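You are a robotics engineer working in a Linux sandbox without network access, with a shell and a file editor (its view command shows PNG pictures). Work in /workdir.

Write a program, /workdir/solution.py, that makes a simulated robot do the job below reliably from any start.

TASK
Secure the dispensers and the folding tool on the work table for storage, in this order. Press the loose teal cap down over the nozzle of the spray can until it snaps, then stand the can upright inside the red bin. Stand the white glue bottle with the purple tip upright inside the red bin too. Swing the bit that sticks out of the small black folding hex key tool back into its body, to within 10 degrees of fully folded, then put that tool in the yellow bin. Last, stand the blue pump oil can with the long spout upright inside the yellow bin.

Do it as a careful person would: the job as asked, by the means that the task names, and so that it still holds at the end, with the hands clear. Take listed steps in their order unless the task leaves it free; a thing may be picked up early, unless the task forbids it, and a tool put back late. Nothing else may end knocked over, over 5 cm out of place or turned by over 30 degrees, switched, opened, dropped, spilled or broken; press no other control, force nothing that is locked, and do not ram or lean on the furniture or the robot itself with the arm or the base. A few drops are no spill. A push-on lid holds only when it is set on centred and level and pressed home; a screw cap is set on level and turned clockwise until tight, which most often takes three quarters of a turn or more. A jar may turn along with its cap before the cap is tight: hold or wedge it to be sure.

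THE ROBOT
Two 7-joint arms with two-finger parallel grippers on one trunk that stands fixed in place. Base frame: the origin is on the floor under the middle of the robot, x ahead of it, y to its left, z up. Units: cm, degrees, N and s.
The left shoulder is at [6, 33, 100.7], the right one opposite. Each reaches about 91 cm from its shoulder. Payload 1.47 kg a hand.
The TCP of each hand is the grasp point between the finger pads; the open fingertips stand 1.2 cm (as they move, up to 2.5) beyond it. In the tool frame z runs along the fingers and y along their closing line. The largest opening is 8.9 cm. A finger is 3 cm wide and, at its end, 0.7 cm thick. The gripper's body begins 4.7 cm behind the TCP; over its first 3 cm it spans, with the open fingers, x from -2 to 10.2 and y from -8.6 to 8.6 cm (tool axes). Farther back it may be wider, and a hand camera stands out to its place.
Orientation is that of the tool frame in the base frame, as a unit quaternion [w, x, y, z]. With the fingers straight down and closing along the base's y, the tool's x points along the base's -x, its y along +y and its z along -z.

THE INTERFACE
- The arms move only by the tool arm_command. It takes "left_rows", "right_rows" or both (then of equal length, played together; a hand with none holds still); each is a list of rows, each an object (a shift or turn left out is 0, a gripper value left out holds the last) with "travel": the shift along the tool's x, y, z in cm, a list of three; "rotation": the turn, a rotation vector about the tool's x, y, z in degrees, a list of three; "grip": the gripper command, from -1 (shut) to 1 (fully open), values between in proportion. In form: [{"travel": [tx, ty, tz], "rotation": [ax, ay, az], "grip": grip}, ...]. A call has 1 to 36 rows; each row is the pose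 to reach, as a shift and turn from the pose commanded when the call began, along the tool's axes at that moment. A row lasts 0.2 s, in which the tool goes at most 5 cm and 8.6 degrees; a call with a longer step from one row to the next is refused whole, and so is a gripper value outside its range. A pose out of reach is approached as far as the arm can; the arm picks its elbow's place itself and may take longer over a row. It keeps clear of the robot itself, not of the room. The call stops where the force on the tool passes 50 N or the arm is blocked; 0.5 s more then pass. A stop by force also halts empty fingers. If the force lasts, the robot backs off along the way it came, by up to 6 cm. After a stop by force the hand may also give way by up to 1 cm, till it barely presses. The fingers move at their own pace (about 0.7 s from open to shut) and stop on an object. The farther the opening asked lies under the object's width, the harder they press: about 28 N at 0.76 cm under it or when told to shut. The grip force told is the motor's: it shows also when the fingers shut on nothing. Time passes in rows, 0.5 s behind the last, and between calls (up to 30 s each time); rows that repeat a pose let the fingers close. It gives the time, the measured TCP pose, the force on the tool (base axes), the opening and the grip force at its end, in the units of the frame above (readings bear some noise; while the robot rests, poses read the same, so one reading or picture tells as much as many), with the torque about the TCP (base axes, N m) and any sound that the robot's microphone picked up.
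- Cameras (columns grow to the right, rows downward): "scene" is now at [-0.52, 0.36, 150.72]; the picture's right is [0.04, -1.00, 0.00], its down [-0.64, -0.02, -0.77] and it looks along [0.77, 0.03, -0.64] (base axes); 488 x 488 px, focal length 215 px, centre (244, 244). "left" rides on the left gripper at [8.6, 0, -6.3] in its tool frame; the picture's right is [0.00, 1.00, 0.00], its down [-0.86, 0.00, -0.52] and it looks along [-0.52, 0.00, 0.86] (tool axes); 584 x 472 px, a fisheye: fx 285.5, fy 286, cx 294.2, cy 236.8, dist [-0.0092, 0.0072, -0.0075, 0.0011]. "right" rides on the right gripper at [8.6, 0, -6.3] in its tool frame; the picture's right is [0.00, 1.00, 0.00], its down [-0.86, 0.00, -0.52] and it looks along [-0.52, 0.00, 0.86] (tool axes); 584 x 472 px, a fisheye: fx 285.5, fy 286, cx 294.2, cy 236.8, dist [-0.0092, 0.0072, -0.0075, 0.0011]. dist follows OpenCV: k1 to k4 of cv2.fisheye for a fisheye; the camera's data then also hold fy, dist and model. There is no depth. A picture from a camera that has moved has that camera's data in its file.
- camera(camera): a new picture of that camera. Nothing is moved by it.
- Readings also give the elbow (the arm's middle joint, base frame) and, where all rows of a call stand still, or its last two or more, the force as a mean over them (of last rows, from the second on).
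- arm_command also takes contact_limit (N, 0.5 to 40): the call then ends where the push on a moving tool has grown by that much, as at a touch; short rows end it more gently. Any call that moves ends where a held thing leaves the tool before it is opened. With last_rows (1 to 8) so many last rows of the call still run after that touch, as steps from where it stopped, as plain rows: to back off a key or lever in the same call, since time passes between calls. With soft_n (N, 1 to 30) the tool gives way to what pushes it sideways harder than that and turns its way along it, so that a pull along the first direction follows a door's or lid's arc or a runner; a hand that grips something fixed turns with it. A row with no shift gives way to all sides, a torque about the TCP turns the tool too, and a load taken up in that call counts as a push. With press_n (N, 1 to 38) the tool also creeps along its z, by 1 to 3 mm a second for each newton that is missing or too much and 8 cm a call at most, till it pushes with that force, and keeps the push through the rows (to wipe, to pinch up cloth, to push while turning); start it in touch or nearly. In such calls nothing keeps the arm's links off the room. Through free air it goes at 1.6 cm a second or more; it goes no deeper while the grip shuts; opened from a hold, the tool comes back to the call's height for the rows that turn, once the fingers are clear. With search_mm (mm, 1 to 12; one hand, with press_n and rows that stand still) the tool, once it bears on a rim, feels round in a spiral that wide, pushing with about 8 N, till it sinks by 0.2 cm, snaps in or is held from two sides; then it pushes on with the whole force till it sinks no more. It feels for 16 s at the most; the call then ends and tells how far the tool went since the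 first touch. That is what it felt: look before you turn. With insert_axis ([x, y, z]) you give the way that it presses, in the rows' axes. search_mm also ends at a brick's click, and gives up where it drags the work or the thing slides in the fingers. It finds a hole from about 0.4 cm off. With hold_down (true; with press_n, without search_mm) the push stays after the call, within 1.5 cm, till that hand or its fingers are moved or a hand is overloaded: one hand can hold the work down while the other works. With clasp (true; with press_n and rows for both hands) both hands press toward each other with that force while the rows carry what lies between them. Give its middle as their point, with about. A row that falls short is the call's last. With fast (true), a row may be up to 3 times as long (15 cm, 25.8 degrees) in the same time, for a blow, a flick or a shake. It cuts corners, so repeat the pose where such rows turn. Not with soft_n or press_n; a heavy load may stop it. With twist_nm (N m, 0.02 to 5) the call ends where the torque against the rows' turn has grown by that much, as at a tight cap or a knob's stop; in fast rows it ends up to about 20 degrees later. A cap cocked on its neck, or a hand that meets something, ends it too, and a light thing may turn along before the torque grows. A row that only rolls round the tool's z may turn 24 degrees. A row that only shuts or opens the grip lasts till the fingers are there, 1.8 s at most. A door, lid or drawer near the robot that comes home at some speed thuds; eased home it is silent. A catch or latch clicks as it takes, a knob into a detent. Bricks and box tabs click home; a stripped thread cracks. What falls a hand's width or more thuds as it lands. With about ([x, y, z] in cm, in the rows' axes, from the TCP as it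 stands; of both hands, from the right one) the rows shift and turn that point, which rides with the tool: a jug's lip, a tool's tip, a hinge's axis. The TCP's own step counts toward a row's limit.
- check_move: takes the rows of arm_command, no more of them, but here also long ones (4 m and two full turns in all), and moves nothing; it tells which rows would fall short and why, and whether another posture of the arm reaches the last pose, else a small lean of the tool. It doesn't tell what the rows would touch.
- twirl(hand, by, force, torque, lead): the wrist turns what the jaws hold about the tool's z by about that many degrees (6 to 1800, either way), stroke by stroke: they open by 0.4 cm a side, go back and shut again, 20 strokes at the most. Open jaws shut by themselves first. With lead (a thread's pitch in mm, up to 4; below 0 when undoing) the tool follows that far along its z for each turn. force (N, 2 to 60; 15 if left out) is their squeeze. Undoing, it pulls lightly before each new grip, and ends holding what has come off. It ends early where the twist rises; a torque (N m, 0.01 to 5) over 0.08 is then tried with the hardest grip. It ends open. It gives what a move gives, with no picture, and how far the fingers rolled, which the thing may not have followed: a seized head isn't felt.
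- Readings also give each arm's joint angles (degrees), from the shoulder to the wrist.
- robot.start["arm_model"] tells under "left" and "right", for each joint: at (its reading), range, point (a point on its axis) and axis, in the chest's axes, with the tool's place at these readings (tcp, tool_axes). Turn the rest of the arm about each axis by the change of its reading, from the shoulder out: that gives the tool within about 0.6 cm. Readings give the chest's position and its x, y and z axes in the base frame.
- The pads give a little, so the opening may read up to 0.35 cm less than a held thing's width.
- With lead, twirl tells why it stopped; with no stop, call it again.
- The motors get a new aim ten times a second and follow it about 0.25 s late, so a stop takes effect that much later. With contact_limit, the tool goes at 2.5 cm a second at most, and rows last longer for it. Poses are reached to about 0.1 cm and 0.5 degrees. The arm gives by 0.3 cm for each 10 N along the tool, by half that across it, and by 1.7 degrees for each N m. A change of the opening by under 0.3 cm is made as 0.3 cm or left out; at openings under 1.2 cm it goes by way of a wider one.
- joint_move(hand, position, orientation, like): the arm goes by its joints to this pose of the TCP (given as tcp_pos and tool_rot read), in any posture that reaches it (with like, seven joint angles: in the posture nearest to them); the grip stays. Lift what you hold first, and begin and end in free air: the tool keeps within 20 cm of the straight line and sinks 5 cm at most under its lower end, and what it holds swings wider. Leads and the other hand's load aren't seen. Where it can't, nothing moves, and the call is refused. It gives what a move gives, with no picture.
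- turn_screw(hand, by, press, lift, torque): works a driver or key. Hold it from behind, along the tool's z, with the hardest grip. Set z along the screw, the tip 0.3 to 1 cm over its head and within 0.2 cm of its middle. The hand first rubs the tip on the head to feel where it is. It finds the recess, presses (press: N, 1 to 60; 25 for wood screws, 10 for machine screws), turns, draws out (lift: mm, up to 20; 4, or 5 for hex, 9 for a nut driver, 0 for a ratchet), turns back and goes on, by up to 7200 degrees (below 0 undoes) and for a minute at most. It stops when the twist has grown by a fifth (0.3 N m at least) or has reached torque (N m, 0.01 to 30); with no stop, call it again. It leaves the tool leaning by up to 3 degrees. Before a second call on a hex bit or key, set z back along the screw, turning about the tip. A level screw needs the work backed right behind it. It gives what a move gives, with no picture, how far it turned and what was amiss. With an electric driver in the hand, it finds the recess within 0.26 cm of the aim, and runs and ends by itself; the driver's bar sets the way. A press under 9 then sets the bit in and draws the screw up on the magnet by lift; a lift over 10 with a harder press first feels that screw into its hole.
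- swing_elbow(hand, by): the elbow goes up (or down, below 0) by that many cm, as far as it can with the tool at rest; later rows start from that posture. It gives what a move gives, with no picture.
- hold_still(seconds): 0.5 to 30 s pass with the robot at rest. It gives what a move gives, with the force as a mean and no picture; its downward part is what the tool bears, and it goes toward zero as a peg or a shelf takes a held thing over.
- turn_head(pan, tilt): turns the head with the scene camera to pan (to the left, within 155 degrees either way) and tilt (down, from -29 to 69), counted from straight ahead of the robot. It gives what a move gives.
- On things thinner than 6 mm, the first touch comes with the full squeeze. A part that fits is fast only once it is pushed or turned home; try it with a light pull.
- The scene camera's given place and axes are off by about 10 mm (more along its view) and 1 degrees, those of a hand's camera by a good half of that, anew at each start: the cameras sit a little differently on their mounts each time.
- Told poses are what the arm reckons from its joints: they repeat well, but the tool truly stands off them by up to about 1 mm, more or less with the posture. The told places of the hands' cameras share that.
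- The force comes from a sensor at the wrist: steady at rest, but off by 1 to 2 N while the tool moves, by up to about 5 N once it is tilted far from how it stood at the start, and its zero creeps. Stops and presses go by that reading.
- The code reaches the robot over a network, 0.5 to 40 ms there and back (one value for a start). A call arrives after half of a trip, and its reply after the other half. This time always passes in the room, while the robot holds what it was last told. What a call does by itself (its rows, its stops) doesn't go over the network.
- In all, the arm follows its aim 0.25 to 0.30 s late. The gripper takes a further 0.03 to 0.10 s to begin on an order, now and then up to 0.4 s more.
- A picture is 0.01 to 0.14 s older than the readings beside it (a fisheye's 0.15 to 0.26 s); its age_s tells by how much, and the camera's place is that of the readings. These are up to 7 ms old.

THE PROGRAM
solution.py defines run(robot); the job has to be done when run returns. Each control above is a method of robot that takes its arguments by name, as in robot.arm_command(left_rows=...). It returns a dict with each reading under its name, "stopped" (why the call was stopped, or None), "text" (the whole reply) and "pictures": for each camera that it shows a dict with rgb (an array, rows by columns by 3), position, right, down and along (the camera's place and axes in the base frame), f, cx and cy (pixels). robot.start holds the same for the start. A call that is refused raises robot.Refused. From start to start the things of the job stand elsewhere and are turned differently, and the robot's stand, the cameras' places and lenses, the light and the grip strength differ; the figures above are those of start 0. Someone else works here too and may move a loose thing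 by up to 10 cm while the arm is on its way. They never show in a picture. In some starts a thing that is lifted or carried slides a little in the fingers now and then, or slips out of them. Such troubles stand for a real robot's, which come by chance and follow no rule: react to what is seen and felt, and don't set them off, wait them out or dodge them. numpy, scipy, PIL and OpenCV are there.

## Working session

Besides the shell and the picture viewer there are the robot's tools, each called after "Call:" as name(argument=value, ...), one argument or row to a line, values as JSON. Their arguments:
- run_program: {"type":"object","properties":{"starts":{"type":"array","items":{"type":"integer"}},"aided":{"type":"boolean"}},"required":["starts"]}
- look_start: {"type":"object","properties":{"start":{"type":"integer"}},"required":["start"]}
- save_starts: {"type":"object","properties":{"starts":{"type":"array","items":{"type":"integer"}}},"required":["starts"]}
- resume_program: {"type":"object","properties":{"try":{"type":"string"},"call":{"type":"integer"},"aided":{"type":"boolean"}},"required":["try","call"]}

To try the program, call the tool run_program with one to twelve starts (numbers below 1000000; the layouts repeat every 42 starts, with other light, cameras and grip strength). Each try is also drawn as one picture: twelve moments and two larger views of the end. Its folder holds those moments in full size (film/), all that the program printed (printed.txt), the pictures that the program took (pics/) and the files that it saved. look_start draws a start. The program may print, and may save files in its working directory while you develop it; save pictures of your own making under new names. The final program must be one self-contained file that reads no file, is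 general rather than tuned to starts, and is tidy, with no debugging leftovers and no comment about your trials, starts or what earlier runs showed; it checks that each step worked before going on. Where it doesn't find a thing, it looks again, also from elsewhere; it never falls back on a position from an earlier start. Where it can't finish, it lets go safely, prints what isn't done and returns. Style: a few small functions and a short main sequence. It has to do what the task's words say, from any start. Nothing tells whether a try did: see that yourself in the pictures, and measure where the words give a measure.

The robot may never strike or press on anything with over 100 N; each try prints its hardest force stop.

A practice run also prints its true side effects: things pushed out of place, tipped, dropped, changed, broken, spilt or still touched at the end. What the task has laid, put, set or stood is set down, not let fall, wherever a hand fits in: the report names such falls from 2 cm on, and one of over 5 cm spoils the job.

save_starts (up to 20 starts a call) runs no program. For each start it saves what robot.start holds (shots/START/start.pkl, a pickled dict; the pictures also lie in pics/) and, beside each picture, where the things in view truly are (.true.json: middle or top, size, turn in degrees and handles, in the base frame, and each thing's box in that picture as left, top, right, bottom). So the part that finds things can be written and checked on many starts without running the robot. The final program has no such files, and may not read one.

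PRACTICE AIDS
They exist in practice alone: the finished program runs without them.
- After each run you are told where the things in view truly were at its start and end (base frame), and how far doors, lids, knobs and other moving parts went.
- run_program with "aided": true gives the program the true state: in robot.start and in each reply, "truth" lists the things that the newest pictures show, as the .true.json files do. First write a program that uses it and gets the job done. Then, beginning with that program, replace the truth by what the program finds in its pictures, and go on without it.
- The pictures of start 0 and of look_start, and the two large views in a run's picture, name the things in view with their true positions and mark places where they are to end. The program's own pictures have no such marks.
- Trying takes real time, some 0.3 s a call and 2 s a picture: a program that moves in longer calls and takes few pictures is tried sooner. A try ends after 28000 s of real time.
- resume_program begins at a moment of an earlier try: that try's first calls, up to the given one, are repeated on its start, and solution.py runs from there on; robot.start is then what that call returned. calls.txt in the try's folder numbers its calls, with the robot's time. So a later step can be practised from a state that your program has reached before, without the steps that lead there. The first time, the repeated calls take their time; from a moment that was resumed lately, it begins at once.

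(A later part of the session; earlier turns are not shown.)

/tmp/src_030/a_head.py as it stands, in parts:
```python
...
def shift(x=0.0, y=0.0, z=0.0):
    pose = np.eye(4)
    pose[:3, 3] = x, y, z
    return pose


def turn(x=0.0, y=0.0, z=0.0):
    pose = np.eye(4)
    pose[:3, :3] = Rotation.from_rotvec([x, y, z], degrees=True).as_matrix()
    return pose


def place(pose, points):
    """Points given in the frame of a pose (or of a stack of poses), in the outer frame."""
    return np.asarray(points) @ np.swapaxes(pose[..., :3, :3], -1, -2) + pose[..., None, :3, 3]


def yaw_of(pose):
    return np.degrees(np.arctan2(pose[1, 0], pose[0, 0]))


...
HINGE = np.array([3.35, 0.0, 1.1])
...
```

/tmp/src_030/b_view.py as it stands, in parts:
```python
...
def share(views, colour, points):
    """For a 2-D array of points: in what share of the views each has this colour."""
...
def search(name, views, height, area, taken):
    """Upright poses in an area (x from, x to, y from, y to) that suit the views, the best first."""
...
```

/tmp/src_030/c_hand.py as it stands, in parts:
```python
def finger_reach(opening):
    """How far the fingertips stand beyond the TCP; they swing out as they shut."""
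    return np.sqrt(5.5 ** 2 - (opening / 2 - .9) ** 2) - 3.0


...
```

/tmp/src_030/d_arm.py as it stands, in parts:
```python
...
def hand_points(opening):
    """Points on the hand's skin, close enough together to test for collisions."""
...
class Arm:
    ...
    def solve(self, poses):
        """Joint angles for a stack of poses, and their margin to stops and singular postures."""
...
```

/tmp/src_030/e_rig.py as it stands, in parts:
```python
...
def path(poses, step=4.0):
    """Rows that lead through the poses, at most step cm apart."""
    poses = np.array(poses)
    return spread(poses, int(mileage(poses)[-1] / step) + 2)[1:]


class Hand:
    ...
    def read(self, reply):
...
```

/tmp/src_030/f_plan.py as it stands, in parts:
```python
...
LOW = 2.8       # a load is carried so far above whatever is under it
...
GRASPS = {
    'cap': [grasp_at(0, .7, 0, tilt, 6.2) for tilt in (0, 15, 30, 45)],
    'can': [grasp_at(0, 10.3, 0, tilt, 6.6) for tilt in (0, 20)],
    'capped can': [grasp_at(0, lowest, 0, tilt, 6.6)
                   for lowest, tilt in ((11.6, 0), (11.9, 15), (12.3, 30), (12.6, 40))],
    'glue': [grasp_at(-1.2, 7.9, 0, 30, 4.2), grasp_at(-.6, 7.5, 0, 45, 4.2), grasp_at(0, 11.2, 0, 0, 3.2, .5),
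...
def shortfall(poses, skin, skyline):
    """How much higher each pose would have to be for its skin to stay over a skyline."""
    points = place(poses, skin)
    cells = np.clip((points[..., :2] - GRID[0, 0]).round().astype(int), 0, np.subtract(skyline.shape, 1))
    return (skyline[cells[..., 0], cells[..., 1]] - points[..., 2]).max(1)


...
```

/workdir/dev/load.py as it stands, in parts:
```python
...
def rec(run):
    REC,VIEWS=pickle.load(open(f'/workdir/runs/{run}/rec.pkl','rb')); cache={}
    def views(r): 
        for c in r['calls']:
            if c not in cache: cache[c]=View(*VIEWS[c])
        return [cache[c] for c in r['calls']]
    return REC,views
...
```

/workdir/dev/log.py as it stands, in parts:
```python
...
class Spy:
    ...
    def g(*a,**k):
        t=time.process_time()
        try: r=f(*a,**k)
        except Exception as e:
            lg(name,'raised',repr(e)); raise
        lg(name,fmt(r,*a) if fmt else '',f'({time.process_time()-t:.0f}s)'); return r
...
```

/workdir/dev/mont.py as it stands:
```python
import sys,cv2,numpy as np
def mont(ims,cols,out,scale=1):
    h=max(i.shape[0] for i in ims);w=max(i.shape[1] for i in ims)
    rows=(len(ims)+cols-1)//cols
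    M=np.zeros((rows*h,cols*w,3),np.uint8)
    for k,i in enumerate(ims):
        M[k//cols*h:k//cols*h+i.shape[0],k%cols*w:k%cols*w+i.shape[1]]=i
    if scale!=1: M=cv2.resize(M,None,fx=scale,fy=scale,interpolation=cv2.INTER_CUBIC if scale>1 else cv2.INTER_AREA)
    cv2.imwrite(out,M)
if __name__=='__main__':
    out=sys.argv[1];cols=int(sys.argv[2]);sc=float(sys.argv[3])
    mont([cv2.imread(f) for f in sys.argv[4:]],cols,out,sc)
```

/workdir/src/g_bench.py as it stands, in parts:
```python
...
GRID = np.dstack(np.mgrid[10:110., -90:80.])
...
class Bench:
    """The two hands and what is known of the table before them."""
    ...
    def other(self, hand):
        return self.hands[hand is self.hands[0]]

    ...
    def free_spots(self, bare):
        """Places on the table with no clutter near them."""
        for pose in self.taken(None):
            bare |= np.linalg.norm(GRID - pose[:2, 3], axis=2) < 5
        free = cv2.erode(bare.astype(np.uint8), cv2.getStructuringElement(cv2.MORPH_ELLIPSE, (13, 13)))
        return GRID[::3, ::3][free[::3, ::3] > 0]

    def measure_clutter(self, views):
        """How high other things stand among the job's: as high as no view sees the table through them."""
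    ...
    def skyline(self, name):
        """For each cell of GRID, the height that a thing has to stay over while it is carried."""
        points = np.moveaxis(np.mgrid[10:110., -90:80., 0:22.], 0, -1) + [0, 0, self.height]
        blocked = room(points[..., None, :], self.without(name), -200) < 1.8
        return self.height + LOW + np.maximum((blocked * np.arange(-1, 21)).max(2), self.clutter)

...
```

```bash
cd /workdir; F='hold |carry |set_down|grab|on edge'; for s in 1; do echo == $s;  grep -v -E "$F" runs/030_start$s/log.txt | tail -n 18 | cut -c1-170; done; grep -E "fold |!!|see tool n|plan tool" runs/030_start26/log.txt | cut -c1-150 | tail -n 42;  grep -h -E "fold |!!" runs/030_start{2,6,7,25,28}/log.txt | cut -c1-120
```

```text
== 1
[145 207s] put_home raised Lost('the glue is not in the fingers')
[151 213s]   see red bin n2 q 0.79 [ 55.56 -14.5   71.64] face 0.26/0.00 yaw 8 tilt 0 moved 0.0 err [ 0.06 -0.2 ] 0.3 ttilt 0
[157 218s]   see glue n2 q 0.16 [ 74.15 -23.11  71.64] face 0.00/0.00 yaw -78 tilt 0 moved 11.1 err [1.85 4.39] -15.5 ttilt 86
[157 218s]   see fallen glue n2 q 0.82 lean 77 ttilt 86 err [ 0.61 -0.   -0.38]
[163 226s]   see glue n4 q 0.19 [ 73.45 -22.95  71.64] face 0.12/0.12 yaw 66 tilt 0 moved 11.8 err [1.15 4.55] 128.7 ttilt 86
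[163 226s]   see fallen glue n4 q 0.84 lean 81 ttilt 86 err [ 0.44 -0.01  0.01]
[163 226s] plan_righting glue right w 3 tilts [ 9. 50. 90.] slope -0 m 30 (4s)
[172 254s]   !! arm_command stopped in row 6 (right hand): the held thing left the tool; 
[172 254s]   let_go glue w 0.0 z 0.41 at [ 68.81 -27.88]
[175 258s] stand_up  (0s)
[181 264s]   see red bin n2 q 0.80 [ 55.59 -14.49  71.64] face 0.26/0.00 yaw 8 tilt 0 moved 0.0 err [ 0.09 -0.19] 0.3 ttilt 0
[187 270s]   see glue n2 q 0.34 [ 68.57 -23.9   71.64] face 0.53/0.53 yaw -97 tilt 0 moved 8.4 err [-0.13 -0.7 ] -71.2 ttilt 90
[187 270s]   see fallen glue n2 q 0.68 lean 95 ttilt 90 err [ 0.41  0.2  -0.15]
[193 279s]   see glue n4 q 0.15 [ 65.32 -30.5   71.64] face -0.12/-0.12 yaw 152 tilt 0 moved 0.5 err [-3.38 -7.3 ] 177.7 ttilt 90
[193 279s]   see fallen glue n4 q 0.71 lean 91 ttilt 90 err [0.35 0.04 0.39]
[193 279s] plan_righting None (4s)
[193 279s] make_room raised Trouble('no hand can get at the glue')
[194 290s] real 700
[230 370s]   see tool n1 q 0.67 [71.24 30.53 71.45] face 1.07/1.08 yaw 172 tilt 0 bit 0.05 keys 0.51 moved 0.4 err [ 0.24 -0.17] 180.0 ttilt 179
[243 395s]   see tool n2 q 0.86 [70.02 18.06 71.45] face 0.65/0.59 yaw 60 tilt 0 bit 0.01 keys 0.32 moved 0.1 err [-0.08  0.06] -0.0 ttilt 179
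[243 395s] plan tool folding_spots NONE (0s)
[243 395s] plan tool folding_spots left grasp [7] gap 3.0 (0s)
[248 406s]   see tool n1 q 0.72 [69.97 17.83 71.45] face 0.80/0.70 yaw -120 tilt 0 bit 0.02 keys 0.44 moved 0.2 err [-0.13 -0.17] 179.9 ttilt 179
[255 416s]   see tool n2 q 0.89 [69.93 17.96 71.45] face 0.64/0.63 yaw 59 tilt 0 bit 0.01 keys 0.33 moved 0.1 err [-0.17 -0.04] -0.7 ttilt 179
[261 429s]   !! arm_command stopped in row 3 (left hand): the held thing left the tool;  
[270 442s]   see tool n2 q 0.84 [70.06 18.14 71.45] face 0.67/0.58 yaw 59 tilt 0 bit 0.02 keys 0.32 moved 0.2 err [-0.04  0.14] -0.7 ttilt 179
[270 442s] plan tool folding_spots NONE (0s)
[270 442s] plan tool folding_spots left grasp [7] gap 3.0 (0s)
[275 451s]   see tool n1 q 0.71 [70.02 17.86 71.45] face 0.82/0.66 yaw -121 tilt 0 bit 0.03 keys 0.48 moved 0.3 err [-0.08 -0.14] 179.4 ttilt 179
[282 461s]   see tool n2 q 0.87 [70.09 18.12 71.45] face 0.65/0.61 yaw 59 tilt 0 bit 0.02 keys 0.30 moved 0.0 err [-0.01  0.12] -0.5 ttilt 179
[289 477s]   !! arm_command stopped in row 8 (left hand): the held thing left the tool;  
[298 488s]   see tool n2 q 0.80 [81.71 14.98 71.45] face 0.34/0.31 yaw 85 tilt 0 bit 0.01 keys 0.05 moved 6.4 err [-0.09 -0.02] 179.6 ttilt 1
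[298 488s] plan tool folding_spots NONE (0s)
[298 488s] plan tool spare_spots NONE (0s)
[303 496s]   see tool n1 q 0.55 [81.81 15.04 71.45] face 0.53/0.32 yaw 83 tilt 0 bit 0.00 keys 0.14 moved 0.1 err [0.01 0.04] 178.0 ttilt 1
[312 518s]   see tool n2 q 0.85 [76.29 18.3  71.45] face 0.44/0.32 yaw 82 tilt 0 bit 0.01 keys 0.11 moved 0.8 err [-0.01  0.  ] 179.9 ttilt 1
[312 518s] plan tool folding_spots left grasp [7] gap 3.0 (1s)
[317 527s]   see tool n1 q 0.66 [76.28 18.34 71.45] face 0.54/0.38 yaw 82 tilt 0 bit 0.01 keys 0.10 moved 0.0 err [-0.02  0.04] -179.7 ttilt 1
[321 544s]   !! arm_command stopped in row 23 (left hand): the held thing left the tool; thud
[324 549s] fold raised Lost('the tool is not in the fingers')
[330 555s]   see tool n2 q 0.83 [75.07 16.47 71.45] face 0.53/0.24 yaw 37 tilt 0 bit 0.05 keys 0.10 moved 0.9 err [-0.13  0.07] -1.7 ttilt 1
[330 555s] plan tool folding_spots left grasp [0] gap 1.4 (0s)
[335 563s]   see tool n1 q 0.52 [75.11 16.53 71.45] face 0.54/0.40 yaw 39 tilt 0 bit 0.08 keys 0.07 moved 0.1 err [-0.09  0.13] -0.2 ttilt 1
[349 614s] fold True bit 0.0 keys [11.3, 10.1, 10.9, 10.5, 10.6] depth [1.58] (3s)
[350 615s]   !! arm_command stopped in row 4 (left hand): the held thing left the tool;  thud
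[359 627s]   see tool n2 q 0.40 [75.57 12.32 71.45] face 0.28/0.23 yaw 102 tilt 0 bit 0.01 keys 0.15 moved 7.8 err [-0.13  0.02] 26.6 ttilt 90
[365 634s]   see tool n4 q 0.45 [76.01 12.77 71.45] face 0.33/0.30 yaw 121 tilt 0 bit 0.01 keys 0.17 moved 1.9 err [0.31 0.47] 46.1 ttilt 90
[377 662s]   see tool n2 q 0.76 [76.14 12.73 71.45] face 0.69/0.61 yaw -52 tilt 0 bit 0.00 keys 0.41 moved 5.0 err [-0.26  0.13] -178.1 ttilt 179
[377 662s] plan tool folding_spots left grasp [9] gap 2.0 (0s)
[382 670s]   see tool n1 q 0.63 [75.98 12.78 71.45] face 1.06/0.94 yaw 126 tilt 0 bit 0.03 keys 0.46 moved 0.2 err [-0.42  0.18] 0.2 ttilt 179
[389 679s]   see tool n2 q 0.77 [76.27 12.63 71.45] face 0.73/0.65 yaw 125 tilt 0 bit 0.01 keys 0.37 moved 0.2 err [-0.13  0.03] -1.2 ttilt 179
[395 685s]   see tool n2 q 0.81 [76.3  12.55 71.45] face 0.71/0.66 yaw 125 tilt 0 bit 0.02 keys 0.38 moved 0.1 err [-0.1  -0.05] -0.8 ttilt 179
[395 685s] plan tool folding_spots NONE (0s)
[395 685s] plan tool folding_spots left grasp [7] gap 0.4 (0s)
[400 693s]   see tool n1 q 0.69 [76.38 12.29 71.45] face 1.18/0.92 yaw -54 tilt 0 bit 0.01 keys 0.53 moved 0.3 err [-0.02 -0.31] 179.6 ttilt 179
[407 702s]   see tool n2 q 0.81 [76.27 12.59 71.45] face 0.73/0.66 yaw 124 tilt 0 bit 0.01 keys 0.38 moved 0.0 err [-0.13 -0.01] -1.7 ttilt 179
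[423 735s]   see tool n2 q 0.84 [69.74 23.46 71.45] face 0.74/0.65 yaw 59 tilt 0 bit 0.02 keys 0.39 moved 0.6 err [-0.16 -0.14] 179.2 ttilt 179
[423 735s] plan tool folding_spots left grasp [8] gap 1.3 (0s)
[428 743s]   see tool n1 q 0.65 [69.69 23.42 71.45] face 0.96/0.95 yaw 60 tilt 0 bit 0.03 keys 0.54 moved 0.1 err [-0.21 -0.18] -179.6 ttilt 179
[442 790s] fold True bit -0.0 keys [10.3, 10.7, 7.0, 12.2, 10.5] depth [1.82] (2s)
[122 163s]   !! arm_command stopped in row 27 (right hand): the force on the tool change snap
[219 334s] fold True bit 0.0 keys [0.1, 0.1, 0.1, 0.1, 0.1] depth [1.8] (3s)
[237 370s]   !! arm_command stopped in row 3 (left hand): the held thing left the tool;  
[261 406s]   !! arm_command stopped in row 1 (left hand): the held thing left the tool;  
[264 412s] fold raised Lost('the tool is not in the fingers')
[279 438s]   !! arm_command stopped in row 5 (left hand): the held thing left the tool;  
[282 443s] fold raised Lost('the tool is not in the fingers')
[326 545s] fold True bit 1.0 keys [0.0, 0.4, 5.0, 4.1, 3.7] depth [1.59] (3s)
[410 702s]   !! arm_command stopped in row 3 (left hand): the held thing left the tool;  
[410 702s]   !! text left hand out of reach, approached as far as the arm can: row 2 (row 2: the arm is stretched; short
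[413 706s]   !! text left hand out of reach, approached as far as the arm can: row 1 (row 1: the arm is stretched; short
[435 743s]   !! arm_command stopped in row 3 (left hand): the held thing left the tool;  
[83 102s]   !! arm_command stopped in row 25 (left hand): the force on the tool changed snap
[175 227s]   !! arm_command stopped in row 8 (right hand): the held thing left the tool; 
[178 232s] fold raised Lost('the tool is not in the fingers')
[205 298s] fold True bit 0.0 keys [2.8, 0.8, 4.7, 0.1, 3.4] depth [1.88] (2s)
[119 159s]   !! arm_command stopped in row 31 (left hand): the force on the tool changed snap
[219 341s] fold False bit 31.5 keys [0.1, 0.1, 0.1, 0.1, 0.1] depth [0.7] (2s)
[238 378s]   !! arm_command stopped in row 8 (left hand): the held thing left the tool;  
[241 383s] fold raised Lost('the tool is not in the fingers')
[266 448s] fold True bit 6.7 keys [0.0, 1.4, 7.8, 7.6, 7.2] depth [1.77] (3s)
[86 114s]   !! arm_command stopped in row 26 (left hand): the force on the tool changed snap
[186 283s] fold True bit 1.9 keys [0.1, 0.1, 0.1, 0.1, 0.1] depth [1.74] (3s)
[207 324s]   !! arm_command stopped in row 5 (left hand): the held thing left the tool;  
[231 366s]   !! arm_command stopped in row 24 (left hand): the held thing left the tool; 
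[234 372s] fold raised Lost('the tool is not in the fingers')
[249 405s]   !! arm_command stopped in row 26 (left hand): the held thing left the tool; 
[252 411s] fold raised Lost('the tool is not in the fingers')
[277 467s] fold True bit 0.0 keys [9.3, 9.2, 11.1, 14.3, 9.7] depth [1.92] (3s)
[83 105s]   !! arm_command stopped in row 25 (left hand): the force on the tool changed snap
[178 248s]   !! text right hand out of reach, approached as far as the arm can: row 2 (row 2: the arm would meet the oth
[179 249s]   !! text right hand out of reach, approached as far as the arm can: row 1 (row 1: the arm would meet the oth
[180 250s]   !! text right hand out of reach, approached as far as the arm can: row 1 (row 1: the arm would meet the oth
[181 251s]   !! text right hand out of reach, approached as far as the arm can: row 2 (row 2: the arm would meet the oth
[182 251s]   !! text right hand out of reach, approached as far as the arm can: row 1 (row 1: the arm would meet the oth
[183 252s]   !! text right hand out of reach, approached as far as the arm can: row 1 (row 1: the arm would meet the oth
[184 253s]   !! text right hand out of reach, approached as far as the arm can: row 1 (row 1: the arm would meet the oth
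[185 254s]   !! text right hand out of reach, approached as far as the arm can: row 1 (row 1: the arm would meet the oth
[186 254s]   !! text right hand out of reach, approached as far as the arm can: row 1 (row 1: the arm would meet the oth
[188 258s] fold False bit 177.9 keys [0.0, 0.0, 0.0, 0.0, 0.0] depth [28.83] (2s)
[217 322s] fold True bit 0.0 keys [0.1, 0.1, 0.1, 0.1, 0.1] depth [1.7] (2s)
```

```bash
cd /workdir; cat > dev/slips.py <<'EOF'
import glob,re,collections,sys
tot=collections.defaultdict(lambda:[0,0,0])
for d in sorted(glob.glob('runs/0[23]*')):
    try: L=open(d+'/log.txt').read().split('\n')
    except: continue
    if not any(' way ' in l for l in L) or d[5:8] in('024','025','027','029'): continue
    ev=[];cur=None;rows=0;name=None;last=0; out=''
    for l in L:
        if m:=re.search(r'hold ([a-z ]+?) [lr] w',l): name=m[1]
        if ' pick ' in l and 'raised' not in l or ' grab ' in l and 'raised' not in l and 0:
            cur=[name,0,False]; ev.append(cur)
        if (m:=re.search(r'way ([a-z ]+?) rows (\d+)',l)) and cur: last=int(m[2]); cur[1]+=last
        if (m:=re.search(r'stopped in row (\d+).*left the tool',l)) and cur and not cur[2]:
            cur[2]=True; cur[1]+=min(int(m[1])-last,0)
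    if any(e[2] for e in ev):
        for n,r,s in ev: tot[n][0]+=1; tot[n][1]+=r; tot[n][2]+=s
    print(d[5:],' '.join(f"{n.replace('capped can','CC')[:4]}{r}{'!' if s else ''}" for n,r,s in ev))
print(dict(tot))
EOF
python dev/slips.py
```

```text
021_start1 cap0 CC0 glue0 tool0 tool0 oil 0!
022_start1 cap11 CC17 glue27 tool0! oil 24 oil 0 oil 0 oil 0 oil 0 oil 0 oil 0 oil 0 oil 0
022_start12 cap9 CC21 glue17 tool24 oil 26 oil 24
022_start13 cap12 CC18 glue23 tool34 oil 24 oil 24
022_start15 cap14 CC18 glue18 tool22 oil 27 oil 23
022_start16 cap7! cap9 CC17 glue4!
022_start2 can6 cap10 CC16 glue17 tool-12! tool36 oil 30 oil 23
022_start6 cap10 CC23 glue16 tool27 oil 24 oil 0 oil 0 oil 0 oil 0 oil 0 oil 0 oil 0 oil 0
022_start7 can4 cap26 CC17 glue20 tool26 oil 25 oil 21
023_start10 glue16 oil 22 tool19 tool14 cap10 cap13
023_start11 glue17 oil 12 oil 24 tool17 cap16 CC6 CC3
023_start12 glue14 glue9 oil 23 oil 17 tool15 cap9 cap4 CC6 CC4
023_start3 glue18 tool0 tool18 cap9 cap10 cap13 CC12
023_start4 glue12 oil 12 oil 20 tool0 tool47 cap9 CC3 CC3
023_start5 glue5! glue18 oil 25 oil 25 tool-22! cap9
023_start8 glue12 oil 4! tool0 cap10
023_start9 glue12 oil 27 tool18 tool0 cap14 CC12
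026_start0 cap10 CC9 glue21 tool19 oil 24 oil 15
026_start14 cap9 CC14 glue15 tool9
026_start17 can8 cap14 CC20 glue19 tool18 oil 22 oil 27
026_start18 cap12 CC12 glue25 glue17 tool23 oil 24 oil 17
026_start19 cap16 CC17 glue31 tool14 oil 24 oil 16
026_start20 cap12 CC16 glue26 tool21 oil 24 oil 20
026_start21 cap9 CC22 glue16 tool-10! tool-15! tool-11!
026_start23 cap14 CC12 glue22 tool28 oil 22 oil 20
026_start24 cap18 CC12 glue23 tool15 oil 21 oil 19
028_start0 tool4! tool47 tool18
028_start14 tool52 tool27
028_start18 tool33 tool20
028_start24 tool62 tool18
030_start1 cap12 CC14 glue9!
030_start16 cap10 CC10 glue13 tool50
030_start2 can16 cap32 CC12 glue16 tool26! tool1! tool5! tool59 tool17 oil 14 oil 3! oil 31
030_start21 cap9 CC22 glue16 tool49!
030_start22 cap10 CC12 glue15 tool0
030_start25 cap15 CC12 glue15 tool44 tool5! tool24! tool26! tool37 tool20 oil 24 oil 16
030_start26 cap17 CC14 glue26 tool58 tool6! tool3! tool8! tool23! tool45! tool28 tool43
030_start28 cap9 CC12 glue17 tool56 tool41 tool16 oil 9 oil 33
030_start29 cap13 CC14 glue16 tool0
030_start5 cap9 CC20 glue16 tool0
030_start6 cap10 CC18 glue14 tool8! tool27 tool19 oil 23 oil 60
030_start7 can8 cap25 CC12 glue17 tool32 tool8! tool57 tool17 oil 23 oil 22
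{'cap': [15, 185, 1], 'capped can': [12, 176, 0], 'glue': [15, 212, 3], 'tool': [40, 730, 21], 'oil can': [24, 347, 3], 'can': [3, 30, 0]}
```

```bash
cd /workdir; for d in runs/026* runs/028* runs/030* runs/022*; do echo -n "${d:5} "; grep -E "let_go" $d/log.txt | sed -E 's/.*let_go ([a-z ]+) w ([0-9.-]+) z ([0-9.-]+).*/\1|\2|\3/' | awk -F'|' '{z=$3; if($1=="cap"&&z>10)z-=13; printf "%s(%.1f %.1f) ", substr($1,1,4),$2,z}'; echo; done
```

```text
026_start0 cap(6.5 -0.0) capp(6.6 1.1) glue(3.3 0.4) tool(4.1 0.2) oil (0.9 1.1) oil (0.9 0.9) 
026_start14 cap(6.5 -0.1) capp(6.5 0.4) glue(3.3 0.4) tool(4.1 -0.0) 
026_start17 can(6.6 -0.0) cap(6.6 0.9) capp(6.5 0.5) glue(4.1 0.4) tool(4.1 0.1) oil (1.0 0.8) oil (0.9 0.5) 
026_start18 cap(6.5 0.1) capp(6.6 0.4) glue(3.2 0.8) glue(4.1 0.6) tool(4.1 -0.0) oil (0.9 0.3) oil (0.9 0.4) 
026_start19 cap(6.6 -0.0) capp(6.6 0.5) glue(4.1 0.4) tool(4.1 0.1) oil (0.9 0.1) oil (0.9 0.5) 
026_start20 cap(6.6 -0.0) capp(6.6 0.4) glue(4.1 0.4) tool(4.1 0.0) oil (0.8 0.0) oil (0.9 0.4) 
026_start21 cap(6.6 0.0) capp(6.6 0.4) glue(2.9 0.4) tool(0.0 20.6) tool(0.0 3.8) tool(0.0 29.8) 
026_start22 
026_start23 cap(6.5 0.1) capp(6.5 0.3) glue(4.1 0.3) tool(4.1 0.1) oil (0.9 0.3) oil (0.9 0.4) 
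026_start24 cap(6.5 0.0) capp(6.6 0.4) glue(3.4 0.4) tool(4.1 0.2) oil (0.9 0.1) oil (0.9 0.4) 
028_start0 tool(0.0 7.3) tool(4.1 0.0) tool(4.1 0.1) 
028_start14 tool(4.1 -0.0) tool(4.1 0.1) 
028_start18 tool(4.1 0.1) tool(4.1 0.4) 
028_start24 tool(4.1 -0.0) tool(4.1 0.2) 
030_start1 cap(6.5 -0.0) capp(6.6 0.4) glue(0.0 15.6) glue(0.0 0.4) 
030_start16 cap(6.5 0.2) capp(6.5 0.5) glue(2.9 0.4) tool(4.1 0.3) 
030_start2 can(6.5 0.2) cap(6.5 0.1) capp(6.5 0.4) glue(3.2 0.4) tool(4.1 -0.0) tool(0.0 2.8) tool(0.0 2.9) tool(0.0 3.9) tool(4.1 0.0) tool(4.1 0.1) oil (0.9 -0.0) oil (0.0 9.6) oil (0.0 2.8) oil (0.9 0.6) 
030_start21 cap(6.6 -0.0) capp(6.6 0.4) glue(3.0 0.4) tool(0.0 4.0) 
030_start22 cap(6.6 0.1) capp(6.5 0.4) glue(3.1 0.4) 
030_start25 cap(6.5 -0.8) capp(6.5 1.0) glue(3.2 0.4) tool(4.1 0.0) tool(0.0 8.4) tool(0.0 2.8) tool(0.0 2.8) tool(4.1 -0.1) tool(4.1 0.1) oil (0.9 0.1) oil (0.9 0.3) 
030_start26 cap(6.5 -0.1) capp(6.5 0.4) glue(4.1 0.5) tool(4.1 -0.1) tool(0.0 15.8) tool(4.1 -0.0) tool(0.0 2.8) tool(0.0 7.7) tool(0.0 8.8) tool(0.0 4.3) tool(4.1 -0.0) tool(4.1 0.0) 
030_start28 cap(6.5 0.0) capp(6.6 0.3) glue(4.1 0.4) tool(4.1 -0.0) tool(4.1 0.0) tool(4.1 0.0) oil (0.9 -0.1) oil (0.9 0.5) 
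030_start29 cap(6.6 0.1) capp(6.6 0.5) glue(4.1 0.5) 
030_start5 cap(6.6 0.0) capp(6.5 3.3) glue(3.4 2.7) glue(4.1 0.3) 
030_start6 cap(6.5 0.1) capp(6.6 1.1) glue(4.1 0.4) tool(0.0 2.9) tool(4.1 0.0) tool(4.1 0.1) oil (0.9 0.6) oil (0.9 0.4) 
030_start7 can(6.5 0.4) cap(6.6 0.1) capp(6.6 0.4) glue(3.1 0.7) tool(4.1 0.1) tool(0.0 4.8) tool(4.1 0.6) tool(4.1 0.2) oil (0.8 0.0) oil (0.9 0.4) 
022_start1 cap(6.5 0.1) capp(6.6 0.4) glue(4.1 1.1) tool(0.0 30.5) oil (0.9 0.5) oil (0.9 -0.1) oil (0.9 -0.0) oil (0.9 2.5) oil (0.9 -0.0) oil (0.9 0.6) oil (0.9 2.9) oil (0.9 -0.1) oil (0.9 -0.0) 
022_start12 cap(6.5 0.1) capp(6.5 0.4) glue(4.1 0.4) tool(4.1 0.0) oil (0.9 0.0) oil (0.9 0.5) 
022_start13 cap(6.6 0.1) capp(6.6 0.4) glue(3.2 0.4) tool(4.1 0.0) oil (0.9 0.1) oil (0.9 1.1) 
022_start15 cap(6.5 0.0) capp(6.6 0.4) glue(3.2 0.5) tool(4.1 0.1) oil (0.9 0.1) oil (0.9 0.4) 
022_start16 cap(0.0 5.8) cap(6.6 0.1) capp(6.5 0.8) glue(0.0 15.3) 
022_start2 can(6.5 -0.0) cap(6.5 0.1) capp(6.5 0.4) glue(3.2 0.4) tool(0.0 16.9) tool(4.1 0.1) oil (0.8 0.4) oil (0.9 0.5) 
022_start6 cap(6.5 0.0) capp(6.6 0.4) glue(4.1 0.4) tool(4.1 0.2) oil (0.9 0.1) oil (0.9 0.0) oil (0.9 -0.0) oil (0.9 -0.0) oil (0.9 -0.0) oil (0.9 0.0) oil (0.9 -0.0) oil (0.9 -0.0) oil (0.9 -0.0) 
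022_start7 can(6.6 -0.0) cap(6.5 0.3) capp(6.6 0.4) glue(3.2 0.4) tool(4.1 0.5) oil (0.8 1.1) oil (0.9 0.4) 
```

```bash
cd /workdir; for s in 16 28; do grep -E "plan tool|plan_folding|carry|refused|text" runs/030_start$s/log.txt | awk -F'[[ ]' '$2>=160' | head -9 | cut -c1-190; done; grep -h -E "plan_folding" -A7 runs/030_start{2,6,7,25,26,21}/log.txt | grep -E "plan_folding|carry [lr]" | cut -c1-150 | head -40; ls runs/030_start16 runs/030_start16/film
```

```text
[164 230s] plan tool folding_spots left grasp [7] gap 3.0 (1s)
[172 248s] plan_folding up False frame [54.   16.   78.47] x [-0.48 -0.13  0.87] (2s)
[173 256s] carry l [54.68 16.18 77.64] w 4.06 F [ 0.  -0.4 -2. ] q [ 79  36 -48 135  39   1  17] (0s)
[174 259s] carry l [57.07 15.12 79.26] w 4.06 F [-0.4  0.  -1.8] q [ 39  64 -34  56  19 102   3] (0s)
[176 260s]   !! refused joint_move it found no way there; nothing moved
[177 264s]   !! text right hand out of reach, approached as far as the arm can: row 14 (row 14: the arm would meet the other arm; short by 3.8 cm and 4.0 degrees)
[178 265s]   !! text right hand out of reach, approached as far as the arm can: row 1 (row 1: the arm would meet the other arm; short by 1.8 cm and 1.0 degrees)
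[179 266s]   !! text right hand out of reach, approached as far as the arm can: row 1 (row 1: the arm would meet the other arm; short by 0.7 cm and 1.0 degrees)
[180 267s]   !! text right hand out of reach, approached as far as the arm can: row 1 (row 1: the arm would meet the other arm; short by 3.8 cm and 3.0 degrees)
[165 218s] plan tool folding_spots left grasp [7] gap 2.7 (1s)
[173 233s] plan_folding up False frame [54.   16.   87.44] x [-0.25 -0.07  0.97] (2s)
[174 240s] carry l [54.69 16.15 83.87] w 4.08 F [-0.4  0.8 -0.4] q [ 93  30 -66 137  26  10  25] (0s)
[175 244s] carry l [57.24 16.8  87.61] w 4.08 F [ 1.1 -0.2 -2.5] q [ 20  65 -32  40  42 124  18] (0s)
[178 248s]   !! text right hand out of reach, approached as far as the arm can: row 2 (row 2: the arm would meet the other arm; short by 0.9 cm and 0.0 degrees)
[179 249s]   !! text right hand out of reach, approached as far as the arm can: row 1 (row 1: the arm would meet the other arm; short by 0.6 cm and 0.0 degrees)
[180 250s]   !! text right hand out of reach, approached as far as the arm can: row 1 (row 1: the arm would meet the other arm; short by 4.3 cm and 0.0 degrees)
[181 251s]   !! text right hand out of reach, approached as far as the arm can: row 2 (row 2: the arm would meet the other arm; short by 0.4 cm and 0.0 degrees)
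[182 251s]   !! text right hand out of reach, approached as far as the arm can: row 1 (row 1: the arm would meet the other arm; short by 3.3 cm and 0.0 degrees)
[208 296s] plan_folding up False frame [66.   16.   90.88] x [-0.13 -0.48  0.87] (2s)
[209 301s] carry l [66.19 16.59 78.51] w 4.12 F [-0.1  0.  -2. ] q [ 19  44   4  85 -28  56 113] (0s)
[210 305s] carry l [65.17 19.05 91.62] w 4.12 F [ 0.  -0.5 -2. ] q [-38  26  48 114  42  31  65] (0s)
[260 404s] plan_folding up False frame [73.   16.   90.26] x [-0.25 -0.43  0.87] (2s)
[264 412s] carry raised Lost('the tool is not in the fingers')
[278 434s] plan_folding up False frame [66.   16.   90.88] x [-0.13 -0.48  0.87] (2s)
[282 443s] carry raised Lost('the tool is not in the fingers')
[314 502s] plan_folding up False frame [66.   16.   90.88] x [-0.13 -0.48  0.87] (3s)
[316 513s] carry l [66.14 16.75 78.42] w 4.12 F [ 0.2 -0.4 -2.1] q [ 53  54 -48  86  33  56  76] (0s)
[317 517s] carry l [65.24 18.83 91.57] w 4.12 F [ 0.6 -0.4 -2.3] q [ 27  25 -32 110  83  63  41] (0s)
[174 224s] plan_folding up False frame [53.  16.  86.9] x [-0.35  0.35  0.87] (1s)
[178 232s] carry raised Lost('the tool is not in the fingers')
[194 261s] plan_folding up False frame [53.  16.  86.9] x [-0.35  0.35  0.87] (2s)
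[195 265s] carry r [53.47 15.51 77.65] w 4.1 F [ 1.   0.6 -1.7] q [ 56  60  -2  59 -30  69 113] (0s)
[196 268s] carry r [53.82 12.89 87.63] w 4.07 F [ 0.4  1.  -0.9] q [  9  35  35 102  22  26  84] (0s)
[208 304s] plan_folding up False frame [78.25 16.   92.09] x [-0.35 -0.61  0.71] (1s)
[209 308s] carry l [78.59 16.61 79.76] w 4.12 F [-0.2 -0.6 -1.5] q [ 20  70   1  40 -34  68  93] (0s)
[210 311s] carry l [78.16 19.02 93.57] w 4.12 F [ 0.  -0.3 -1.6] q [-13  45  30  70   0  48  84] (0s)
[237 374s] plan_folding up False frame [78.25 16.   92.09] x [-0.35 -0.61  0.71] (2s)
[241 383s] carry raised Lost('the tool is not in the fingers')
[255 406s] plan_folding up False frame [71.25 16.   93.93] x [-0.25 -0.43  0.87] (2s)
[256 416s] carry l [71.58 16.68 77.46] w 4.09 F [ 0.  -0.7 -2. ] q [-11  66  43  60 -31  69 -96] (0s)
[257 420s] carry l [71.32 19.1  94.59] w 4.09 F [-0.3 -0.6 -2. ] q [ -46   76   74   75    5   62 -109] (0s)
[175 244s] plan_folding up False frame [66.    8.   90.59] x [-0.07 -0.25  0.97] (3s)
[176 251s] carry l [66.1   8.63 79.13] w 4.08 F [-0.3  0.  -1.6] q [  9  48  18  79 -16  56 -74] (0s)
[177 255s] carry l [66.85 10.72 90.65] w 4.08 F [ 1.9  0.9 -2. ] q [ -29   69   53   68   25   76 -110] (0s)
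[230 358s] plan_folding up False frame [66.    8.   90.57] x [-0.07 -0.25  0.97] (3s)
[234 372s] carry raised Lost('the tool is not in the fingers')
[248 397s] plan_folding up False frame [66.    8.   90.57] x [-0.07 -0.25  0.97] (3s)
[252 411s] carry raised Lost('the tool is not in the fingers')
[266 431s] plan_folding up False frame [66.    8.   89.86] x [-0.18 -0.18  0.97] (2s)
[267 436s] carry l [66.49  8.4  78.14] w 4.12 F [ 0.  -1.3 -1.4] q [ 44  46 -18  89 -25  42  94] (0s)
[268 440s] carry l [66.89 11.2  89.86] w 4.12 F [ 0.7  0.6 -1.2] q [-6 42 16 80 40 68 59] (0s)
[178 261s] plan_folding up False frame [64.   16.   84.65] x [-0.   -0.26  0.97] (2s)
[179 269s] carry l [63.96 16.75 83.18] w 4.12 F [ 0.2  0.9 -1.8] q [ 66  68 -69  78  32  75  94] (0s)
[180 273s] carry l [65.59 18.87 84.66] w 4.08 F [ 0.2  0.2 -1.8] q [  9  68 -28  42  60 110  55] (0s)
[320 534s] plan_folding up False frame [64.   16.   84.65] x [-0.   -0.26  0.97] (2s)
[324 549s] carry raised Lost('the tool is not in the fingers')
[338 570s] plan_folding up False frame [64.   16.   89.13] x [-0.25 -0.43  0.87] (2s)
[339 580s] carry l [64.34 16.65 77.05] w 4.08 F [ 0.1  0.8 -1.3] q [ -6  44  27  93 -25  50 -89] (0s)
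runs/030_start16:
calls.txt
film
film.png
log.txt
pics
printed.txt
rec.pkl
solution.py

runs/030_start16/film:
00_0s.png
01_16s.png
02_35s.png
03_57s.png
04_73s.png
05_92s.png
06_118s.png
07_146s.png
08_174s.png
09_209s.png
10_248s.png
11_287s.png
```

View /workdir/runs/030_start16/film.png

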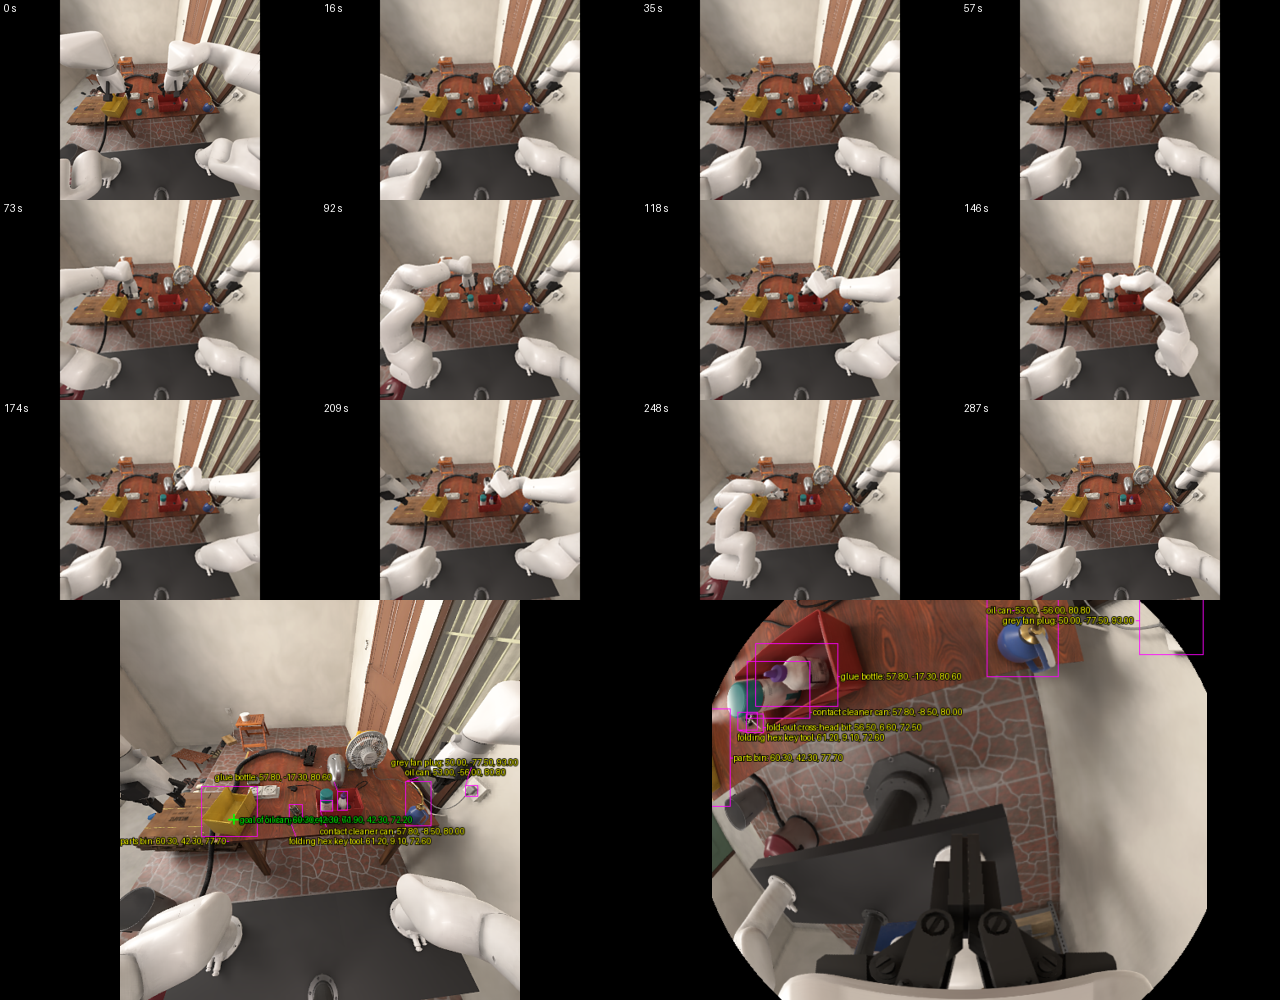

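```bash
cd /workdir; cat > dev/benches.py <<'EOF'
exec(open('/workdir/dev/load.py').read())
import os
class R: start=pickle.load(open('/workdir/shots/1/start.pkl','rb'))
def bench_of(s):
    """the bench after the survey of a start"""
    f=f'/tmp/bench_{s}.pkl'; b=Bench(R)
    if not os.path.exists(f):
        runs=[d for d in sorted(glob.glob(f'/workdir/runs/0[23]*_start{s}')) if os.path.exists(d+'/rec.pkl')]
        if not runs: return None
        REC,views=rec(runs[-1].split('/')[-1]); r=REC[0]; b.height=H=r['height']; b.area=r['area']; b.wall=b.area[2]-7; b.things={r['name']:r['pose'] for r in REC[:7]}
        V=views(r); x,y=GRID.transpose(2,0,1); b.clutter,b.free=b.measure_clutter(V),b.free_spots(share(V,'wood',np.dstack([x,y,0*x+H]))>.35)
        pickle.dump({k:v for k,v in vars(b).items() if k!='hands'},open(f,'wb'))
    vars(b).update(pickle.load(open(f,'rb'))); return b
def before_tool(s):
    b=bench_of(s)
    if b: T=b.things; del T['cap'],T['can']; T['capped can']=T['red bin']@shift(6.5,0,.4); T['glue']=T['red bin']@shift(-2,0,.4)
    return b
EOF
cat > dev/t_stand.py <<'EOF'
exec(open('/workdir/dev/benches.py').read())
def sweep_of(rise):
    return np.array([shift(*HINGE) @ shift(ahead, 0, up) @ turn(y=rise-90) @ shift(z=-finger_reach(0)) for ahead, up in (
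    (13, 1), (7, 4.2), (3.2, 4.2), (3.2, 0), (2.9, -1.3), (2.3, -2.3), (1.2, -3), (-1, -3.2), (-3.2, -3))])
def best(b,h,g,rise,sky,lim):
    o=b.other(h); S=sweep_of(rise); pushes=S[[0,2,5,-1]]
    spots=b.free[(b.free[:,0]>b.area[0]+8)&(b.free[:,0]<b.area[0]+30)&(abs(b.free[:,1]-15)<18)]
    L=np.array([shift(*p,b.height)@turn(z=-90*h.arm.sign+yaw) for p in spots for yaw in range(-lim,lim+1,15)])
    L=L[h.arm.solve(L@g.pose)[1]>5]
    if not len(L): return 99,''
    hs=place(g.pose,hand_points(4.1)[::6]); ps=np.vstack(place(pushes[2:],hand_points(0)[::6])); out=[]
    for p in (60,75,90):
        F=L@shift(-4.1)@turn(y=-p)@shift(4.1)
        lift=np.maximum(shortfall(F,np.vstack([hs[hs[:,2]>2.5],ps]),sky),0); F[:,2,3]+=lift
        m=np.min([h.arm.solve(F@g.pose)[1]]+[o.arm.solve(F@q)[1] for q in pushes[[0,3]]],0)
        c=lift+np.maximum(b.area[0]+14-L[:,0,3],0)/2+3*np.maximum(8-m,0); k=np.argmin(c)
        out.append((c[k],f"{lift[k]:4.1f} p{p} y{yaw_of(L[k])+90*h.arm.sign:3.0f} x{L[k,0,3]-b.area[0]:2.0f} m{m[k]:2.0f}"))
    return min(out)
for s in map(int,sys.argv[1:]):
    b=before_tool(s)
    if not b: continue
    sky=b.skyline('tool')-LOW+.5; g=GRASPS['tool'][7]
    print(f'{s:2d}',' | '.join(best(b,h,g,rise,sky,lim)[1].ljust(22) for h,rise,lim in ((b.hands[0],35,45),(b.hands[0],20,45),(b.hands[1],20,45),(b.hands[0],20,15),(b.hands[0],10,45))),flush=True)
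EOF
(python dev/t_stand.py $(seq 0 2 31) > /tmp/o0 2>&1 &  time python dev/t_stand.py $(seq 1 2 31) > /tmp/o1 2>&1; wait); sort -n /tmp/o0 /tmp/o1
```

```text
 0  8.0 p75 y  0 x12 m21  |  7.8 p60 y  0 x15 m17  | 11.9 p60 y 30 x 9 m11  |  7.8 p60 y  0 x15 m17  |  5.3 p75 y-30 x 9 m19 
 1  3.3 p75 y-15 x12 m16  |  1.9 p75 y-15 x12 m14  |  6.3 p60 y 30 x15 m10  |  1.9 p75 y-15 x12 m14  |  0.0 p60 y-15 x12 m13 
 2  8.0 p75 y  0 x14 m 9  |  8.0 p60 y 15 x14 m11  |  9.9 p60 y 45 x11 m-99 |  8.0 p60 y 15 x14 m11  |  5.5 p60 y 15 x11 m10 
 3  7.4 p75 y  0 x11 m 9  |  5.9 p75 y  0 x11 m14  | 11.1 p60 y 45 x11 m-99 |  5.9 p75 y  0 x11 m14  |  4.5 p60 y  0 x11 m10 
 4  7.7 p75 y 15 x11 m 9  |  4.7 p75 y 15 x11 m 8  |                        |  4.7 p75 y 15 x11 m 8  |  3.8 p75 y 15 x11 m 9 
 5  7.4 p75 y 15 x14 m13  |  5.9 p75 y 15 x14 m 9  |  8.4 p60 y 45 x11 m-99 |  5.9 p75 y 15 x14 m 9  |  5.8 p60 y 15 x14 m16 
 6  5.2 p75 y 30 x22 m 9  |  0.0 p75 y 30 x25 m 8  |  8.0 p60 y 30 x19 m11  |  2.6 p90 y  0 x16 m 9  |  0.0 p75 y 30 x25 m10 
 7  8.9 p75 y  0 x12 m 9  |  8.0 p60 y  0 x15 m10  | 12.3 p60 y 45 x 9 m-99 |  8.0 p60 y  0 x15 m10  |  6.3 p60 y  0 x12 m10 
 8  2.3 p75 y 15 x 9 m21  |  0.4 p75 y 15 x 9 m26  |  8.4 p60 y 30 x 9 m16  |  0.4 p75 y 15 x 9 m26  |  0.0 p60 y 15 x 9 m22 
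 9  5.5 p90 y 15 x18 m12  |  4.4 p90 y 15 x15 m13  | 11.1 p60 y 30 x15 m20  |  4.4 p90 y 15 x15 m13  |  1.0 p75 y 30 x12 m11 
10  6.7 p90 y-15 x12 m23  |  4.1 p75 y-15 x12 m25  |  9.9 p60 y 45 x12 m-99 |  4.1 p75 y-15 x12 m25  |  2.9 p75 y-15 x12 m30 
11  8.0 p75 y 15 x13 m20  |  3.1 p75 y 30 x10 m15  | 13.0 p60 y 30 x13 m 9  |  5.2 p75 y-15 x13 m22  |  2.3 p75 y 30 x10 m14 
12  0.4 p75 y 30 x11 m12  |  1.3 p75 y 15 x14 m26  |  8.4 p60 y 30 x14 m16  |  1.3 p75 y 15 x14 m26  |  0.0 p60 y-15 x14 m18 
13  4.0 p75 y 30 x25 m 8  |  1.2 p75 y 15 x22 m23  |  0.4 p75 y 30 x16 m10  |  1.2 p75 y 15 x22 m23  |  0.0 p75 y 15 x22 m18 
14  5.9 p75 y-15 x14 m15  |  3.9 p60 y-15 x14 m11  | 13.4 p60 y 30 x11 m19  |  3.9 p60 y-15 x14 m11  |  3.6 p60 y-15 x14 m16 
15  5.9 p75 y-15 x11 m 9  |  5.9 p75 y  0 x14 m14  |                        |  5.9 p75 y  0 x14 m14  |  3.6 p60 y-15 x11 m10 
16  0.4 p75 y 30 x13 m14  |  0.0 p75 y 30 x16 m10  |  6.3 p60 y 30 x16 m12  |  0.4 p75 y 15 x16 m20  |  0.0 p75 y 15 x16 m26 
17  3.0 p75 y 30 x23 m 9  |  0.0 p75 y 15 x23 m18  |  2.6 p75 y 30 x20 m12  |  0.0 p75 y 15 x23 m18  |  0.0 p60 y 30 x20 m 9 
18  0.2 p75 y 15 x23 m21  |  0.0 p75 y 30 x23 m 9  |  6.2 p60 y -0 x26 m34  |  0.2 p75 y 15 x23 m20  |  0.0 p60 y 30 x20 m10 
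19 10.9 p75 y 15 x21 m 9  |  8.2 p60 y 15 x21 m11  |                        |  8.2 p60 y 15 x21 m11  |  7.1 p60 y 15 x21 m10 
20  2.1 p75 y 15 x19 m15  |  0.4 p75 y 15 x19 m 8  |  9.9 p60 y 45 x10 m-5  |  0.4 p75 y 15 x19 m 8  |  1.6 p60 y 15 x19 m16 
21  4.4 p90 y-15 x 9 m22  |  2.0 p75 y-15 x12 m20  |  9.9 p60 y 30 x 9 m13  |  2.0 p75 y-15 x12 m20  |  1.1 p75 y  0 x12 m20 
22  2.1 p75 y 15 x15 m15  |  0.4 p75 y 15 x15 m 8  |  8.4 p60 y 30 x12 m15  |  0.4 p75 y 15 x15 m 8  |  0.0 p60 y  0 x15 m16 
23  6.0 p90 y  0 x14 m16  |  3.2 p75 y 15 x14 m16  | 13.4 p60 y 30 x11 m22  |  3.2 p75 y 15 x14 m16  |  2.0 p75 y  0 x14 m26 
24  7.4 p75 y  0 x13 m15  |  2.0 p75 y-15 x10 m18  |  8.0 p60 y 30 x13 m15  |  2.0 p75 y-15 x10 m18  |  0.7 p75 y-15 x10 m19 
25  8.0 p75 y 15 x14 m21  |  6.0 p75 y-15 x14 m23  | 12.8 p60 y 30 x14 m18  |  6.0 p75 y-15 x14 m23  |  4.9 p75 y-15 x14 m27 
26  7.7 p75 y-15 x12 m15  |  5.6 p75 y-15 x12 m14  |                        |  5.6 p75 y-15 x12 m14  |  2.9 p75 y-15 x12 m 8 
28  9.5 p75 y  0 x10 m 9  |  5.9 p75 y  0 x10 m 8  |                        |  5.9 p75 y  0 x10 m 8  |  5.9 p75 y  0 x10 m 8 
real	0m23.012s
user	0m21.284s
sys	0m1.278s
```

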